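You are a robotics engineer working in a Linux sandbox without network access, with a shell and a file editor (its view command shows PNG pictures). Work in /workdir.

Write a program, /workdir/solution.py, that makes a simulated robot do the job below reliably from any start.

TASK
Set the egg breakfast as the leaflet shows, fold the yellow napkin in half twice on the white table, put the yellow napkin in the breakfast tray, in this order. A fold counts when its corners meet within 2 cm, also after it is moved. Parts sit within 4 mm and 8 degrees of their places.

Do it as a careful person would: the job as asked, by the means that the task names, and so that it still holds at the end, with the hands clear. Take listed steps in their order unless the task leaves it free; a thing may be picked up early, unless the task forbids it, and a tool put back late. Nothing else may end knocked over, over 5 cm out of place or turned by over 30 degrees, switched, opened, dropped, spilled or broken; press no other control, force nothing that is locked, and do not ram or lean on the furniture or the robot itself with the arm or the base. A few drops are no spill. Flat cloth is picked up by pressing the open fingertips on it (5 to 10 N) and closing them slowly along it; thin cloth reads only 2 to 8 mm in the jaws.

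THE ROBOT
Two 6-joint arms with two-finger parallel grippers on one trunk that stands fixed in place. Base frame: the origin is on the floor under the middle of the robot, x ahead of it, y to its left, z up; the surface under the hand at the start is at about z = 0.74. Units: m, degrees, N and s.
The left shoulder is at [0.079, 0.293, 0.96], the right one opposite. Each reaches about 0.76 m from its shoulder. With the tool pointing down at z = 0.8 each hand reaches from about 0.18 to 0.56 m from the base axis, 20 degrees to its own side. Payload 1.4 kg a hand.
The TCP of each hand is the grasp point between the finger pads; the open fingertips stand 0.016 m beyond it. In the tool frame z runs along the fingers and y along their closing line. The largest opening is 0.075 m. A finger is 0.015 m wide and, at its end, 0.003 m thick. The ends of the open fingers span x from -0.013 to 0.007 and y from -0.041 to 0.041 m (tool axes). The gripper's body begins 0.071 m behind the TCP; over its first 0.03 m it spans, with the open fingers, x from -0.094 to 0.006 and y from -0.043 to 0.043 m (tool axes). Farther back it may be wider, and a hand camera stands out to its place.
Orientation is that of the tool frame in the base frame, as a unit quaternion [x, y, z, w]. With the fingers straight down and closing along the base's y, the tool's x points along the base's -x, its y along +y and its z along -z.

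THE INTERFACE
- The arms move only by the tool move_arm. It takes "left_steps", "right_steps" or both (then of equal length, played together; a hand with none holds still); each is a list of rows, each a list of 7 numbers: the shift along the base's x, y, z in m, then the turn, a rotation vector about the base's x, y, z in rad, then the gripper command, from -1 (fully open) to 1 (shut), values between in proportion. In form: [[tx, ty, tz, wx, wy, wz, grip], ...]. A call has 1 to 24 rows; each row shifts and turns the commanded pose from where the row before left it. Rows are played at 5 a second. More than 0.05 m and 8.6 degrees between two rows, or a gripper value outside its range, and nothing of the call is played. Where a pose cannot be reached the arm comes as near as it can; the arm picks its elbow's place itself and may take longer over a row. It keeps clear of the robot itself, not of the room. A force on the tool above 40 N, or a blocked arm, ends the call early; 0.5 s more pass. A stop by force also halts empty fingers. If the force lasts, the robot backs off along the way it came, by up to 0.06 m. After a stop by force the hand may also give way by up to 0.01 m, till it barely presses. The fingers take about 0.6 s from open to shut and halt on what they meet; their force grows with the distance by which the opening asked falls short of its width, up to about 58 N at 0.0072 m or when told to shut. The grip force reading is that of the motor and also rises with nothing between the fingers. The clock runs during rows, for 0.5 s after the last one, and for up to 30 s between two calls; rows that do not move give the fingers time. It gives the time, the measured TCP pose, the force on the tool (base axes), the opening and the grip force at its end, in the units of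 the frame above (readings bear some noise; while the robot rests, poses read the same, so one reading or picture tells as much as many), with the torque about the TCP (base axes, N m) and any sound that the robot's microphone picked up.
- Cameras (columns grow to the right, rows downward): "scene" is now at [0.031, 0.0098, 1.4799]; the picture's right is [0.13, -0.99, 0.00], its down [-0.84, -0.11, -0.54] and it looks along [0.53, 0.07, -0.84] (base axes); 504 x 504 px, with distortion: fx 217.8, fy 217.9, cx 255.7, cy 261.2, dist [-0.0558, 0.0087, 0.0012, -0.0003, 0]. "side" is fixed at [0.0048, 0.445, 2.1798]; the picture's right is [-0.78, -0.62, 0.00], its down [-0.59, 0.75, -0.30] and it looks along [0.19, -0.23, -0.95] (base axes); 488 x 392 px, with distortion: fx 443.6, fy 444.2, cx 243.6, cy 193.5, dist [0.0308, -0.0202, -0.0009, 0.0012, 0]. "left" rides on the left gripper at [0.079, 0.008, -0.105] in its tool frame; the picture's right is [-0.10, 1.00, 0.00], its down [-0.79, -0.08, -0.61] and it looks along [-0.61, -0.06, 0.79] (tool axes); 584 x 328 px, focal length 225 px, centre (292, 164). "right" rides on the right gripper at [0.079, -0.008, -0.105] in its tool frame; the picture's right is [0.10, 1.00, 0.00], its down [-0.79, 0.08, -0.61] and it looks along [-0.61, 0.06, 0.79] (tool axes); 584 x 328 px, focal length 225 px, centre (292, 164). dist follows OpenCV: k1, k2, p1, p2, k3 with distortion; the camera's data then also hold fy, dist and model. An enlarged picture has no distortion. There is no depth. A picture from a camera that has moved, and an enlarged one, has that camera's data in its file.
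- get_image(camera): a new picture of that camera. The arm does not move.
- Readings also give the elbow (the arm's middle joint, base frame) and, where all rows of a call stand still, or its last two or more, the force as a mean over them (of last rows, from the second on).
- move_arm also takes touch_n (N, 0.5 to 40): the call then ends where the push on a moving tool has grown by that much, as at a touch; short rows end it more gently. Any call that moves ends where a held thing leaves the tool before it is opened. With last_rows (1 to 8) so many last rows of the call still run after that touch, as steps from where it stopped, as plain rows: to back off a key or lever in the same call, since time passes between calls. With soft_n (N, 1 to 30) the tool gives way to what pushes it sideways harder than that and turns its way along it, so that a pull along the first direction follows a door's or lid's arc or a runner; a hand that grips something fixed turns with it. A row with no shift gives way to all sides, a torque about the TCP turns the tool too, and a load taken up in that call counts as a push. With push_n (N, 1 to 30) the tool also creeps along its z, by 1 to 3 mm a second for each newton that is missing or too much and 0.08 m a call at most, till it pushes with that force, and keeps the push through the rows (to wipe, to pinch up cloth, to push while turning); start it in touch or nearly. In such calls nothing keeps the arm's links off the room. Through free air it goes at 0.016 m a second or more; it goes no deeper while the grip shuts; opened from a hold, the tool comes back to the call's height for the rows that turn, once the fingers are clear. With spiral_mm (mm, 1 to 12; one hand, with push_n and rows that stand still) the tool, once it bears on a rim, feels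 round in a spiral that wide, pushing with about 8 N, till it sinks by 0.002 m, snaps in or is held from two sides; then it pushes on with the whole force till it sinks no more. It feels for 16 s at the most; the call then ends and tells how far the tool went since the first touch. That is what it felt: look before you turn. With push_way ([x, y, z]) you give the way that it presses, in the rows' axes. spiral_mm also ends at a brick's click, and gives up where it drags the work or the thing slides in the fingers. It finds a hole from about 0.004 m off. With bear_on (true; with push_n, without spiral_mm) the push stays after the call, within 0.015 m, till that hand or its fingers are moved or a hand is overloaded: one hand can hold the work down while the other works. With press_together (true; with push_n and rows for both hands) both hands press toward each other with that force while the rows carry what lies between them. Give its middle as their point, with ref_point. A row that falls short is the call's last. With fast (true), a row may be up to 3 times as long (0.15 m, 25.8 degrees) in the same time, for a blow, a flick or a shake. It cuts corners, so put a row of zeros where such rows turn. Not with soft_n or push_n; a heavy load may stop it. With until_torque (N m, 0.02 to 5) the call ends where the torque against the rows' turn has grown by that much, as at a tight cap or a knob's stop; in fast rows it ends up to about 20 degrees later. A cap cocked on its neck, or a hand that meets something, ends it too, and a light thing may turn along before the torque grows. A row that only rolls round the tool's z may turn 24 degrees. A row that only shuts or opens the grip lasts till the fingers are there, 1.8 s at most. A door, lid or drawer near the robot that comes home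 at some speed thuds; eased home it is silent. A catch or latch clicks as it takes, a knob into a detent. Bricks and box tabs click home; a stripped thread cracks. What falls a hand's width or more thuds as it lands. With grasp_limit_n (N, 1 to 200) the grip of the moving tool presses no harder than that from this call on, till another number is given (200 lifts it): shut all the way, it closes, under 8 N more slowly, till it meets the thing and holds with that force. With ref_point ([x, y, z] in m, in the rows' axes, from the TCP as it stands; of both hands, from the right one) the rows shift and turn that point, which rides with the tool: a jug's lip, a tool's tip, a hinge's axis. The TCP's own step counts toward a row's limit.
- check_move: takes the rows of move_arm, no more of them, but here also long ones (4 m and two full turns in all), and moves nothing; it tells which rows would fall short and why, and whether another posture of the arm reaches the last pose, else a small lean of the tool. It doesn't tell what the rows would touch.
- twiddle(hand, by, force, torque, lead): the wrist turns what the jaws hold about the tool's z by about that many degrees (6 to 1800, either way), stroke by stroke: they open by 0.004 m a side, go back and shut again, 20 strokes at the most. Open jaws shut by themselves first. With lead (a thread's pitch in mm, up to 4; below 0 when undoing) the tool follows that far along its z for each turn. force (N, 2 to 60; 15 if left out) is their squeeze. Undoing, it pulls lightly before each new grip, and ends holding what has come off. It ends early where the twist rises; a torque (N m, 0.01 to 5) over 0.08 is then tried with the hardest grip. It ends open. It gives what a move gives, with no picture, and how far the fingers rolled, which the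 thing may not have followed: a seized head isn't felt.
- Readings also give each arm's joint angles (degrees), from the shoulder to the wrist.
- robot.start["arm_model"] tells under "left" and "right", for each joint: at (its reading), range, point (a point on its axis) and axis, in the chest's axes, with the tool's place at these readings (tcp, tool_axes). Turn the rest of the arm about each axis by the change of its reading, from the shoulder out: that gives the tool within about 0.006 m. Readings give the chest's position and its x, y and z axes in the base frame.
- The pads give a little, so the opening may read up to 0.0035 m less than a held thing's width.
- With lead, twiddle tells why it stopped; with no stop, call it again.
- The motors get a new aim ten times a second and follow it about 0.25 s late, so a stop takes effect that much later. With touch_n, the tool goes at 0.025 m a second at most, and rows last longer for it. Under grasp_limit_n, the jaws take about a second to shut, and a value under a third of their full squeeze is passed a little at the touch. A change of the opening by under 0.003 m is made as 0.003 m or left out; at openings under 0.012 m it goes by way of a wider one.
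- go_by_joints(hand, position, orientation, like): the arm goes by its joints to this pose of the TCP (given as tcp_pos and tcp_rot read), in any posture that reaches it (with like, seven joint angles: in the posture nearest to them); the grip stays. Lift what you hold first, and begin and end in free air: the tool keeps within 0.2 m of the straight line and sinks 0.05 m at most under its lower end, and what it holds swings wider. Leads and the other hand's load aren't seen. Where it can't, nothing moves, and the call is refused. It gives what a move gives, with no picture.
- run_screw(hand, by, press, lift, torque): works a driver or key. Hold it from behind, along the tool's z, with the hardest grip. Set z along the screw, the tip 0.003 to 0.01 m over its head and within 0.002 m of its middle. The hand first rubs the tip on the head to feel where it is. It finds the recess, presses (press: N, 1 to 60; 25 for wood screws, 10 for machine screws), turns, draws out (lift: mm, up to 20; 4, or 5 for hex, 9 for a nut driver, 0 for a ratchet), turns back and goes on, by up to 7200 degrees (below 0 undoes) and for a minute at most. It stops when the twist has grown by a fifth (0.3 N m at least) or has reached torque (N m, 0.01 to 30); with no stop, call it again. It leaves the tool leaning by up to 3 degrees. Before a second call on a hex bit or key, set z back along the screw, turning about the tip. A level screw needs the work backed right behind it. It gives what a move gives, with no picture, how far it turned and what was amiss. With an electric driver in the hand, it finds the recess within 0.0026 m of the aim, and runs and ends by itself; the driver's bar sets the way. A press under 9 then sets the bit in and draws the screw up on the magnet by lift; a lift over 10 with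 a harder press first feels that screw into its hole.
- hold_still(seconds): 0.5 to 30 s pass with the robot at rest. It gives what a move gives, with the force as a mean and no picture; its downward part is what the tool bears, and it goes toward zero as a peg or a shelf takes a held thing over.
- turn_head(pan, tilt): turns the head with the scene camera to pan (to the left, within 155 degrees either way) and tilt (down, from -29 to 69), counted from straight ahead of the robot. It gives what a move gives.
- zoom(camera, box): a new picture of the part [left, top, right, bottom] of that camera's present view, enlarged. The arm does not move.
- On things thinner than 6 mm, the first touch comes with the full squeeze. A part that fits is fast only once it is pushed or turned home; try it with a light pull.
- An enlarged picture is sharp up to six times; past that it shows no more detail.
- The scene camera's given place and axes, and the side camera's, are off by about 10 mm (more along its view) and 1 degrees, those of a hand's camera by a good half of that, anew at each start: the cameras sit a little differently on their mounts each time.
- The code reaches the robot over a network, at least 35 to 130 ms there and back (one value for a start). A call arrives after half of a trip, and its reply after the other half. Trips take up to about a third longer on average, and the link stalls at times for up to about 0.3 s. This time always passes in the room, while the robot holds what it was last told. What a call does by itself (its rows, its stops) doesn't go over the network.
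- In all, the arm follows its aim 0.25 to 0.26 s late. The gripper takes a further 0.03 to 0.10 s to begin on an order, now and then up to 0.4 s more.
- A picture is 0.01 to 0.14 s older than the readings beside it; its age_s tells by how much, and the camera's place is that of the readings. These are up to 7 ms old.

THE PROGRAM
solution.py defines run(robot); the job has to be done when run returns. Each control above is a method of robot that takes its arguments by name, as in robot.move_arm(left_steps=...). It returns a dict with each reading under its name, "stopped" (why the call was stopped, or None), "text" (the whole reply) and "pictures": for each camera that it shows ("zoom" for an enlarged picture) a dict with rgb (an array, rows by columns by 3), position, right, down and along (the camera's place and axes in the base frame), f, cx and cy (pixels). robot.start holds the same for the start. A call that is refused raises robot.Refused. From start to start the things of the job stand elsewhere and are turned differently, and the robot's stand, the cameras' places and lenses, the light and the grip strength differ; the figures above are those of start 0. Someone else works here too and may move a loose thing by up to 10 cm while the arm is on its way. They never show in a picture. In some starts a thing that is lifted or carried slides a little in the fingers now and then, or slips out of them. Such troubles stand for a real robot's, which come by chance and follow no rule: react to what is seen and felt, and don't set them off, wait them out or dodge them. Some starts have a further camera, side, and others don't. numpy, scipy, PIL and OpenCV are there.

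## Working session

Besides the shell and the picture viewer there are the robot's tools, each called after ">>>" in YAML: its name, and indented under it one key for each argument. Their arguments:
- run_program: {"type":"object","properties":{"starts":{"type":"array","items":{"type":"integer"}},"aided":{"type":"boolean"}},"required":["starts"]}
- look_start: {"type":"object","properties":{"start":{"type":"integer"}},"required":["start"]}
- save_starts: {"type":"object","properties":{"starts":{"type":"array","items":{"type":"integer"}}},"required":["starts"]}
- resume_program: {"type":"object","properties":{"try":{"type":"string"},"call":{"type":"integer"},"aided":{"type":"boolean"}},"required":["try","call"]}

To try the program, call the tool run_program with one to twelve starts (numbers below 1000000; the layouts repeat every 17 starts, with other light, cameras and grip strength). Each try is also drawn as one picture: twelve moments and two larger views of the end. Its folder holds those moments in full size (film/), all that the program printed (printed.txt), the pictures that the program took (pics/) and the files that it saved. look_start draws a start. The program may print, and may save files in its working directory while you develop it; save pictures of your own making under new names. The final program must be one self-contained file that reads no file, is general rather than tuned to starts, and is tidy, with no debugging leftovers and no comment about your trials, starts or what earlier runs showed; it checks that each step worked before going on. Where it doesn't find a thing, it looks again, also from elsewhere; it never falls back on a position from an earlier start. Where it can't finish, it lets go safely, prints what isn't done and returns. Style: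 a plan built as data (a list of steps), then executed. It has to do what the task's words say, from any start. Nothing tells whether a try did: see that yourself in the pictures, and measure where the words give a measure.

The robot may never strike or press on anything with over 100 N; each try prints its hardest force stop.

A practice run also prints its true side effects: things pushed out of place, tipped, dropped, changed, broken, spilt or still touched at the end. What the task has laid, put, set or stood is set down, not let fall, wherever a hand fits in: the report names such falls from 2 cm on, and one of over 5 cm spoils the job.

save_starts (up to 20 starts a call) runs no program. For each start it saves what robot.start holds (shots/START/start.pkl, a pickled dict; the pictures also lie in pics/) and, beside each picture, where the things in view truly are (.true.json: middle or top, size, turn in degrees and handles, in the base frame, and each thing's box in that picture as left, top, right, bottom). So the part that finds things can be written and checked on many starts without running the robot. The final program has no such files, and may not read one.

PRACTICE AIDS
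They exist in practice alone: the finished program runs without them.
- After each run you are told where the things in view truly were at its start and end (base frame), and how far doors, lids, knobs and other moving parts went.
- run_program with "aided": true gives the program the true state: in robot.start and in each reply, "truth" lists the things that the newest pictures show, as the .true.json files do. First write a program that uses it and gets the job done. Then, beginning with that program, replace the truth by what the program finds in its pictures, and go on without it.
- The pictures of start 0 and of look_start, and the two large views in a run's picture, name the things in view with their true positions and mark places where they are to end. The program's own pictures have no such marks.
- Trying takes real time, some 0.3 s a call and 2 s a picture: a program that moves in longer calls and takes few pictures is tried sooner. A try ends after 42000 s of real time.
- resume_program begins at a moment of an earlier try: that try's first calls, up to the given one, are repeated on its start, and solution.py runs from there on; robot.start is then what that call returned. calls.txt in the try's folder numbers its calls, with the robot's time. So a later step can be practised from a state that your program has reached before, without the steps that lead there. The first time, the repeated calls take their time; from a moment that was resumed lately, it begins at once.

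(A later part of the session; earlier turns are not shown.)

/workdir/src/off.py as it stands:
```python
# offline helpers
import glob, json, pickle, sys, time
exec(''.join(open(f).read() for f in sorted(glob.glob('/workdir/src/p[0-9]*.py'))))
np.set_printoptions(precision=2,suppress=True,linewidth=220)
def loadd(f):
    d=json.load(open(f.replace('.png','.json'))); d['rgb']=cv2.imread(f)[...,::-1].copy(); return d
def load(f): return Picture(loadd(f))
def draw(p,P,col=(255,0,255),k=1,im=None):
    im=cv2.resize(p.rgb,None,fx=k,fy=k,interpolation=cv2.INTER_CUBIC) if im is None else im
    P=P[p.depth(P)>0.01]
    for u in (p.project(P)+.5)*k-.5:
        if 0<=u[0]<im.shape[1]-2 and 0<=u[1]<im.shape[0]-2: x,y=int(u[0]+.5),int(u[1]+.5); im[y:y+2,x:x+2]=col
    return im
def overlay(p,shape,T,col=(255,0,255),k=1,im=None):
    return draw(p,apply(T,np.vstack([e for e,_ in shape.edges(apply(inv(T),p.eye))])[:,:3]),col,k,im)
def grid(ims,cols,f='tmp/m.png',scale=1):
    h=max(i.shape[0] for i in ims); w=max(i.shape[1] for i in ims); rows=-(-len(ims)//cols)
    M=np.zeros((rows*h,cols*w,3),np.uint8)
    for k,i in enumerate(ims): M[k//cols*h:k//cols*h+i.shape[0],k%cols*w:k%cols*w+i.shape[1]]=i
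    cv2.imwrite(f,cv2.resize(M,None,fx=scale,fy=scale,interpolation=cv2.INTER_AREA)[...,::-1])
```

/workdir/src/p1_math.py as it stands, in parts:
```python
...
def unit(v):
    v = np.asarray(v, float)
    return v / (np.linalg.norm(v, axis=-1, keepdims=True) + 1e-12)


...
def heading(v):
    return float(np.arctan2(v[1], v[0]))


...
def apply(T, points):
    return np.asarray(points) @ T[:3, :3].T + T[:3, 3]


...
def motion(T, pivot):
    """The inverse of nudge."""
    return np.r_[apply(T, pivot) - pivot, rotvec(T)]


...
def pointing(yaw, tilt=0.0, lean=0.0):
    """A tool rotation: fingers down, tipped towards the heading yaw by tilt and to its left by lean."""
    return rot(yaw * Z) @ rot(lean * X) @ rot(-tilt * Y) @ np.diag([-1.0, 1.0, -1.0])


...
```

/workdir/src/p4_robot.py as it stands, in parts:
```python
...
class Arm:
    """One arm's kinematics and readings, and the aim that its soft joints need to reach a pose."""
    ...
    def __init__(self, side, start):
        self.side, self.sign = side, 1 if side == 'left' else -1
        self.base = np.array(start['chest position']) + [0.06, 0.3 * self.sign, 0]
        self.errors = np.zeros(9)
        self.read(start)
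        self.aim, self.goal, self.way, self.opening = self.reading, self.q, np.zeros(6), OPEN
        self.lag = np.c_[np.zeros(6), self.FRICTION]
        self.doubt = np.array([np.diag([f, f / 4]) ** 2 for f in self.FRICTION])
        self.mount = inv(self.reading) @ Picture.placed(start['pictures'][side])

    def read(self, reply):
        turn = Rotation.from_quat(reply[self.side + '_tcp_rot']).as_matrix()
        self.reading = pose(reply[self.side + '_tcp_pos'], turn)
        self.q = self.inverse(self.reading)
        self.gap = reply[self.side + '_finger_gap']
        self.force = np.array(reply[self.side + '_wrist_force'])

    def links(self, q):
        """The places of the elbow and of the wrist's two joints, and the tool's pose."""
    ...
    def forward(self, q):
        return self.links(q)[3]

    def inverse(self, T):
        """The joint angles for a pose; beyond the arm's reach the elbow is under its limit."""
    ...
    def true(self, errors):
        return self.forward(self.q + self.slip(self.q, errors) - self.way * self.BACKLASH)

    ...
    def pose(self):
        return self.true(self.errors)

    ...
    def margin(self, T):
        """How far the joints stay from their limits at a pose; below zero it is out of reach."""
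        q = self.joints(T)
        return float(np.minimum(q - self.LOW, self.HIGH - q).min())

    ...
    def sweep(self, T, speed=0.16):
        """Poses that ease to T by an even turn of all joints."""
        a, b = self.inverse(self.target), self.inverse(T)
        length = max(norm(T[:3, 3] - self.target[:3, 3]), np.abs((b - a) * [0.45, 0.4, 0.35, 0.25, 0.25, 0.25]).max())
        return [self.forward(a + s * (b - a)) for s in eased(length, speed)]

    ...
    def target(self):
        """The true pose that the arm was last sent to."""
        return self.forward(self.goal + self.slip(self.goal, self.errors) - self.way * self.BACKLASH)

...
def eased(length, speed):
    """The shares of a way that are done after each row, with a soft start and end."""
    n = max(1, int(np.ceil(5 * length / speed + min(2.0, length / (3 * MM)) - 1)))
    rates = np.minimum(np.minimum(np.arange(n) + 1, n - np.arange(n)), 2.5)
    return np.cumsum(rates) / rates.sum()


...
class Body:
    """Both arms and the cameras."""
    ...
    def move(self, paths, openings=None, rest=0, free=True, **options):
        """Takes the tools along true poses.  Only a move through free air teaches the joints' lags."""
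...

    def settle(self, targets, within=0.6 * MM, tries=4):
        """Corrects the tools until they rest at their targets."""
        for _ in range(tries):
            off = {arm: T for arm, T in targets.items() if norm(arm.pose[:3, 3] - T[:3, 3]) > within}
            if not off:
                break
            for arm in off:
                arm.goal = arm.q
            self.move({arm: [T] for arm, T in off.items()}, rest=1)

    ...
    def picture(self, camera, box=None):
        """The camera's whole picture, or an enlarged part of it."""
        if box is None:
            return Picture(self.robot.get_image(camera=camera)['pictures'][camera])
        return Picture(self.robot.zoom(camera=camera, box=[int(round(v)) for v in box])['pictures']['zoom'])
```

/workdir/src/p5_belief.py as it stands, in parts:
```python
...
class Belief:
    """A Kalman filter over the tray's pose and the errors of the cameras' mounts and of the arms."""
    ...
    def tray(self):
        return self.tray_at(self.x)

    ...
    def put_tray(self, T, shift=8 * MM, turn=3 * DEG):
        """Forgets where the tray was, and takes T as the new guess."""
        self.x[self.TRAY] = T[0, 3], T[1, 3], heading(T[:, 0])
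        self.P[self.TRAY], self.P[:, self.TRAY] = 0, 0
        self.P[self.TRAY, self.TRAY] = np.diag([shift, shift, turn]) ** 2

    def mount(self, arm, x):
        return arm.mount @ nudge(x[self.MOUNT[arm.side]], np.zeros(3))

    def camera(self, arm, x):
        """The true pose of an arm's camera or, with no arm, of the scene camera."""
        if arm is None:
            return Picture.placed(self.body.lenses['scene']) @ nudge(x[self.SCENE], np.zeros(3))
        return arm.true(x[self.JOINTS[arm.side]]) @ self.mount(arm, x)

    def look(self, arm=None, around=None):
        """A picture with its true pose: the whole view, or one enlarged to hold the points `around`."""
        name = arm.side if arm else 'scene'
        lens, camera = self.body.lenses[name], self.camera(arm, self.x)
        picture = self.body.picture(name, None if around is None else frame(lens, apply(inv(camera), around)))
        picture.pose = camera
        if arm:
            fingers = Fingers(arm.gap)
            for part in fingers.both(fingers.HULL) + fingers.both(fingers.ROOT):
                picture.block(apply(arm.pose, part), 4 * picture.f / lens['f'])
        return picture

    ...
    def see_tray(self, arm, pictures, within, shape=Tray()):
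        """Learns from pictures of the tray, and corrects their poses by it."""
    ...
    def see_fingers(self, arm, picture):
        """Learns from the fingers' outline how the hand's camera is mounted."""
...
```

```bash
cd /workdir; cat > src/dev.py <<'E'

# ---- development only
import pickle, time, traceback, base64, zlib
np.set_printoptions(precision=2,suppress=True,linewidth=220)
def strip(r):
    return {a:(b if a!='pictures' else {c:{x:y for x,y in d.items() if x!='rgb'} for c,d in b.items()}) for a,b in r.items() if a!='text'}
class Recorder:
    def __init__(s,robot):
        s.robot=robot; s.start=robot.start; s.Refused=robot.Refused; s.log=[('start',{},strip(robot.start))]; s.truth={}; s.t=0; s.t0=time.time(); s.note(robot.start)
    def note(s,r):
        s.t=r.get('t',s.t)
        if 'truth' in r:
            s.seen=r['truth']
            for n in {t['name'] for t in r['truth']}: s.truth[n]=[t for t in r['truth'] if t['name']==n]
    def __getattr__(s,name):
        def call(**k):
            r=getattr(s.robot,name)(**k); s.log.append((name,k,strip(r))); s.note(r); return r
        return call
    def say(s,*a): print(f'[{len(s.log)-1} t={s.t:.0f} r={time.time()-s.t0:.0f}]',*a)
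def recorded(fn):
    def run(robot):
        rec=Recorder(robot)
        try: fn(rec)
        except Exception: print(traceback.format_exc()[-1500:])
        finally: pickle.dump(rec.log,open('log.pkl','wb'))
    return run
def mm(v): return np.round(np.asarray(v)*1000,1)
def true_pose(t): return pose([t['centre'][0],t['centre'][1],TABLE],rot(t['yaw']*DEG*Z))
E
cat > build.sh <<'E'
#!/bin/bash
cd /workdir
if [ -z "$1" ]; then cat src/p[0-9]*.py > solution.py; else cat src/p[0-9]*.py src/dev.py "$@" > solution.py; fi
python3 -c "import ast;ast.parse(open('solution.py').read())" && wc -l solution.py
E
chmod +x build.sh
python3 - <<'E'
f='/workdir/src/p4_robot.py'; s=open(f).read()
s=s.replace("""        turn = Rotation.from_quat(reply[self.side + '_tcp_rot']).as_matrix()
        self.reading = pose(reply[self.side + '_tcp_pos'], turn)
        self.q = self.inverse(self.reading)
""","""        turn = Rotation.from_quat(reply[self.side + '_tcp_rot']).as_matrix()
        self.q = self.inverse(pose(reply[self.side + '_tcp_pos'], turn))
""")
s=s.replace("self.aim, self.goal, self.way, self.opening = self.reading, self.q,","self.aim, self.goal, self.way, self.opening = self.forward(self.q), self.q,")
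s=s.replace("inv(self.reading) @ Picture","inv(self.aim) @ Picture")
s=s.replace("""    def settle(self""","""    def park(self, *arms):
        \"\"\"Swings arms to the sides, out of the scene camera's view of the table.\"\"\"
        self.move({arm: arm.sweep(arm.forward(np.radians([72 * arm.sign, 14, 82, 80, 0, 0])), 0.2) for arm in arms})

    def settle(self""")
open(f,'w').write(s)
f='/workdir/src/p5_belief.py'; s=open(f).read()
s=s.replace("""        picture.pose = camera
        if arm:
""","""        if arm:
            arm.q = arm.inverse(picture.pose @ inv(arm.mount))
        picture.pose = self.camera(arm, self.x)
        if arm:
""")
open(f,'w').write(s)
E
cat > src/e6.py <<'E'
def box(x0,x1,y0,y1,z0=TABLE,z1=TABLE): return np.array([[x,y,z] for x in (x0,x1) for y in (y0,y1) for z in (z0,z1)])
@recorded
def run(robot):
    body=Body(robot); b=Belief(body)
    body.park(*body.arms)
    for a in body.arms: robot.say(a.side,mm(a.pose[:3,3]),mm(a.pose[:3,3]-a.target[:3,3]),np.degrees(a.lag).T.ravel())
    b.look(None,box(.22,.72,-.72,.55))
    T=true_pose(robot.truth['breakfast tray'][0]); x,y=T[:2,3]
    b.look(None,apply(T,box(-.145,.145,-.2,.2,0,.02)))
    b.look(None,box(.22,.70,y-.62,y-.13,TABLE,TABLE+.06))
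    b.look(None,box(.2,.68,y+.08,y+.56))
    b.look(None,box(.76,.82,y-.27,y+.27,TABLE,TABLE+.28))
    for n,ts in list(robot.truth.items()):
        if n in ('breakfast tray','yellow napkin','egg cup tray') or 'leaflet' in n or 'goal' in n: continue
        for t in ts:
            b.look(None,np.array(t['centre'])+box(-.03,.03,-.03,.03,-.03,.03))
E
./build.sh src/e6.py; python3 -c "
import json;d=json.load(open('shots/0/pics/000_scene.true.json'));print([t['name'] for t in (d if isinstance(d,list) else d['things'])])"; python3 -c "
exec(open('/workdir/src/off.py').read())
s=pickle.load(open('shots/0/start.pkl','rb')); a=Arm('right',s); T=a.forward(np.radians([-72,14,82,80,0,0])); print(T, a.links(np.radians([-72,14,82,80,0,0]))[:3]); print(len(a.sweep(T,.2)), eased(.001,.1),eased(.005,.1),eased(.05,.1))"
```

```text
754 solution.py
['breakfast tray', 'egg cup', 'brown boiled egg', 'egg cup', 'white boiled egg', 'salt shaker', 'pepper shaker', 'wooden egg spoon', 'yellow napkin', 'white table', 'breakfast tray', 'egg cup tray']
[[-0.31  0.95  0.02  0.15]
 [ 0.95  0.31 -0.07 -0.59]
 [-0.07  0.   -1.    1.01]
 [ 0.    0.    0.    1.  ]] (array([ 0.09, -0.38,  1.22]), array([ 0.16, -0.62,  1.25]), array([ 0.16, -0.62,  1.18]))
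9 [1.] [1.] [0.17 0.5  0.83 1.  ]
```

```bash
cd /workdir; cat > src/p7_cell.py <<'E'

# ---------------------------------------------------------------- the work cell

SAFE = TABLE + 0.14


def box(x0, x1, y0, y1, z0=TABLE, z1=TABLE):
    return np.array([[x, y, z] for x in (x0, x1) for y in (y0, y1) for z in (z0, z1)])


class Cell:
    """The robot together with what it knows of itself and of the tray."""

    def __init__(self, robot):
        self.body = Body(robot)
        self.belief = Belief(self.body)

    def tray_view(self, arm, turn, tilt, lean, distance):
        """A reachable pose, clear of the table, from which the hand's camera has the tray in view."""
        centre = self.belief.tray[:3, 3]
        outward = unit((centre - arm.base) * [1, 1, 0])
        R = pointing(heading(outward) + turn * DEG, tilt * DEG, lean * DEG)
        position = centre - R @ (arm.mount[:3, 3] + distance * unit([-0.35, 0, 1]))
        position[2] = max(position[2], SAFE)
        for back in np.arange(0, 0.4, 0.02):
            T = pose(position - back * outward, R)
            if arm.margin(T) > 4 * DEG:
                return T
        return None

    def calibrate(self, arm, views):
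        body, belief, good = self.body, self.belief, 0
        for view in views:
            T = self.tray_view(arm, *view)
            if T is None:
                continue
            body.move({arm: arm.sweep(T, 0.2)}, rest=1)
            picture = belief.look(arm)
            a=belief.see_fingers(arm, picture)
            fit = belief.see_tray(arm, [picture], 40 * MM if good == 0 else 15 * MM)
            good += fit is not None
            body.robot.say(arm.side,view,'lag',mm(arm.forward(arm.q)[:3,3]-arm.forward(arm.goal)[:3,3]),a and (round(a.support,2),mm(a.x)),fit and (round(fit.support,2),fit.count,mm(fit.x),round(fit.strain,1)))
        return good
E
cat > src/e6.py <<'E'
VIEWS=[(0,25,0,.33),(35,15,-15,.30),(-35,30,15,.28),(0,45,0,.30),(-20,0,-10,.27),(50,35,10,.25)]
@recorded
def run(robot):
    c=Cell(robot); body=c.body; b=c.belief
    body.park(*body.arms)
    b.look(None,box(.22,.72,-.72,.55))
    T=true_pose(robot.truth['breakfast tray'][0]); x,y=T[:2,3]
    p=b.look(None,apply(T,box(-.145,.145,-.2,.2,0,.02)))
    b.put_tray(T,20*MM)
    f=b.see_tray(None,[p],30*MM); robot.say('scene',f and (f.support,mm(f.x)))
    b.look(None,box(.22,.70,y-.62,y-.13,TABLE,TABLE+.06))
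    b.look(None,box(.2,.68,y+.08,y+.56))
    b.look(None,box(.76,.82,y-.27,y+.27,TABLE,TABLE+.28))
    for n,ts in list(robot.truth.items()):
        if n in ('breakfast tray','yellow napkin','egg cup tray','white table'): continue
        for t in ts:
            b.look(None,np.array(t['centre'])+box(-.03,.03,-.03,.03,-.03,.03))
    for a in body.arms:
        c.calibrate(a,VIEWS); body.park(a)
        robot.say(np.degrees(a.errors),mm(b.x[b.MOUNT[a.side]]),np.degrees(a.lag).T.ravel())
    robot.say('tray err',mm(motion(b.tray@inv(T),T[:3,3])),mm(b.x[:6]))
    print('.\n'*30)
E
./build.sh src/e6.py
cat >> src/off.py <<'E'
class Replay:
    """Plays back a run's replies."""
    class Refused(Exception): pass
    class End(BaseException): pass
    def __init__(s,d,strict=False):
        s.d=d; s.log=pickle.load(open(d+'/log.pkl','rb')); s.k=0; s.start=s.reply(0); s.strict=strict
    def reply(s,k):
        r=dict(s.log[k][2]); r['pictures']={c:dict(v,rgb=cv2.imread(f'{s.d}/pics/{k:03d}_{c}.png')[...,::-1].copy()) for c,v in r.get('pictures',{}).items()}
        return r
    def __getattr__(s,name):
        def call(**k):
            s.k+=1
            if s.k>=len(s.log) or s.log[s.k][0]!=name: raise Replay.End(f'replay ends at {s.k}: {name}')
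            return s.reply(s.k)
        return call
E
python3 - <<'E'
exec(open('/workdir/src/off.py').read())
class R: start=pickle.load(open('/workdir/shots/0/start.pkl','rb'))
c=Cell(R)
for t in [(.39,-.02),(.53,-.24),(.53,-.02),(.39,-.24)]:
    c.belief.put_tray(pose([*t,TABLE]))
    for a in c.body.arms:
        print(t,a.side,[None if (T:=c.tray_view(a,*v)) is None else T[:3,3].round(2).tolist() for v in [(0,25,0,.33),(35,15,-15,.30),(-35,30,15,.28),(0,45,0,.30),(-20,0,-10,.27),(50,35,10,.25)]])
E
```

```text
803 solution.py
(0.39, -0.02) left [[0.3, 0.05, 0.91], [0.33, 0.03, 0.9], [0.33, 0.06, 0.88], [0.28, 0.07, 0.88], [0.37, 0.02, 0.89], [0.32, -0.05, 0.88]]
(0.39, -0.02) right [[0.3, -0.09, 0.92], [0.32, -0.07, 0.9], [0.3, -0.06, 0.88], [0.28, -0.11, 0.88], [0.35, -0.0, 0.89], [0.4, -0.1, 0.88]]
(0.53, -0.24) left [[0.41, -0.11, 0.91], [0.41, -0.11, 0.9], [0.47, -0.14, 0.88], [0.43, -0.14, 0.88], [0.35, 0.0, 0.89], [0.33, -0.13, 0.88]]
(0.53, -0.24) right [[0.42, -0.25, 0.92], [0.45, -0.25, 0.9], [0.44, -0.22, 0.88], [0.39, -0.25, 0.88], [0.47, -0.21, 0.89], [0.5, -0.31, 0.88]]
(0.53, -0.02) left [[0.43, 0.04, 0.91], [0.46, 0.02, 0.9], [0.46, 0.05, 0.88], [0.41, 0.05, 0.88], [0.41, 0.09, 0.89], [0.43, -0.04, 0.88]]
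(0.53, -0.02) right [[0.43, -0.07, 0.92], [0.46, -0.06, 0.9], [0.44, -0.04, 0.88], [0.41, -0.09, 0.88], [0.39, -0.06, 0.89], [0.53, -0.1, 0.88]]
(0.39, -0.24) left [[0.32, -0.15, 0.91], [0.33, -0.16, 0.9], [0.35, -0.15, 0.88], [0.31, -0.12, 0.88], [0.29, -0.04, 0.89], [0.26, -0.17, 0.88]]
(0.39, -0.24) right [[0.28, -0.25, 0.92], [0.31, -0.25, 0.9], [0.3, -0.23, 0.88], None, [0.39, -0.21, 0.89], [0.36, -0.31, 0.88]]
```

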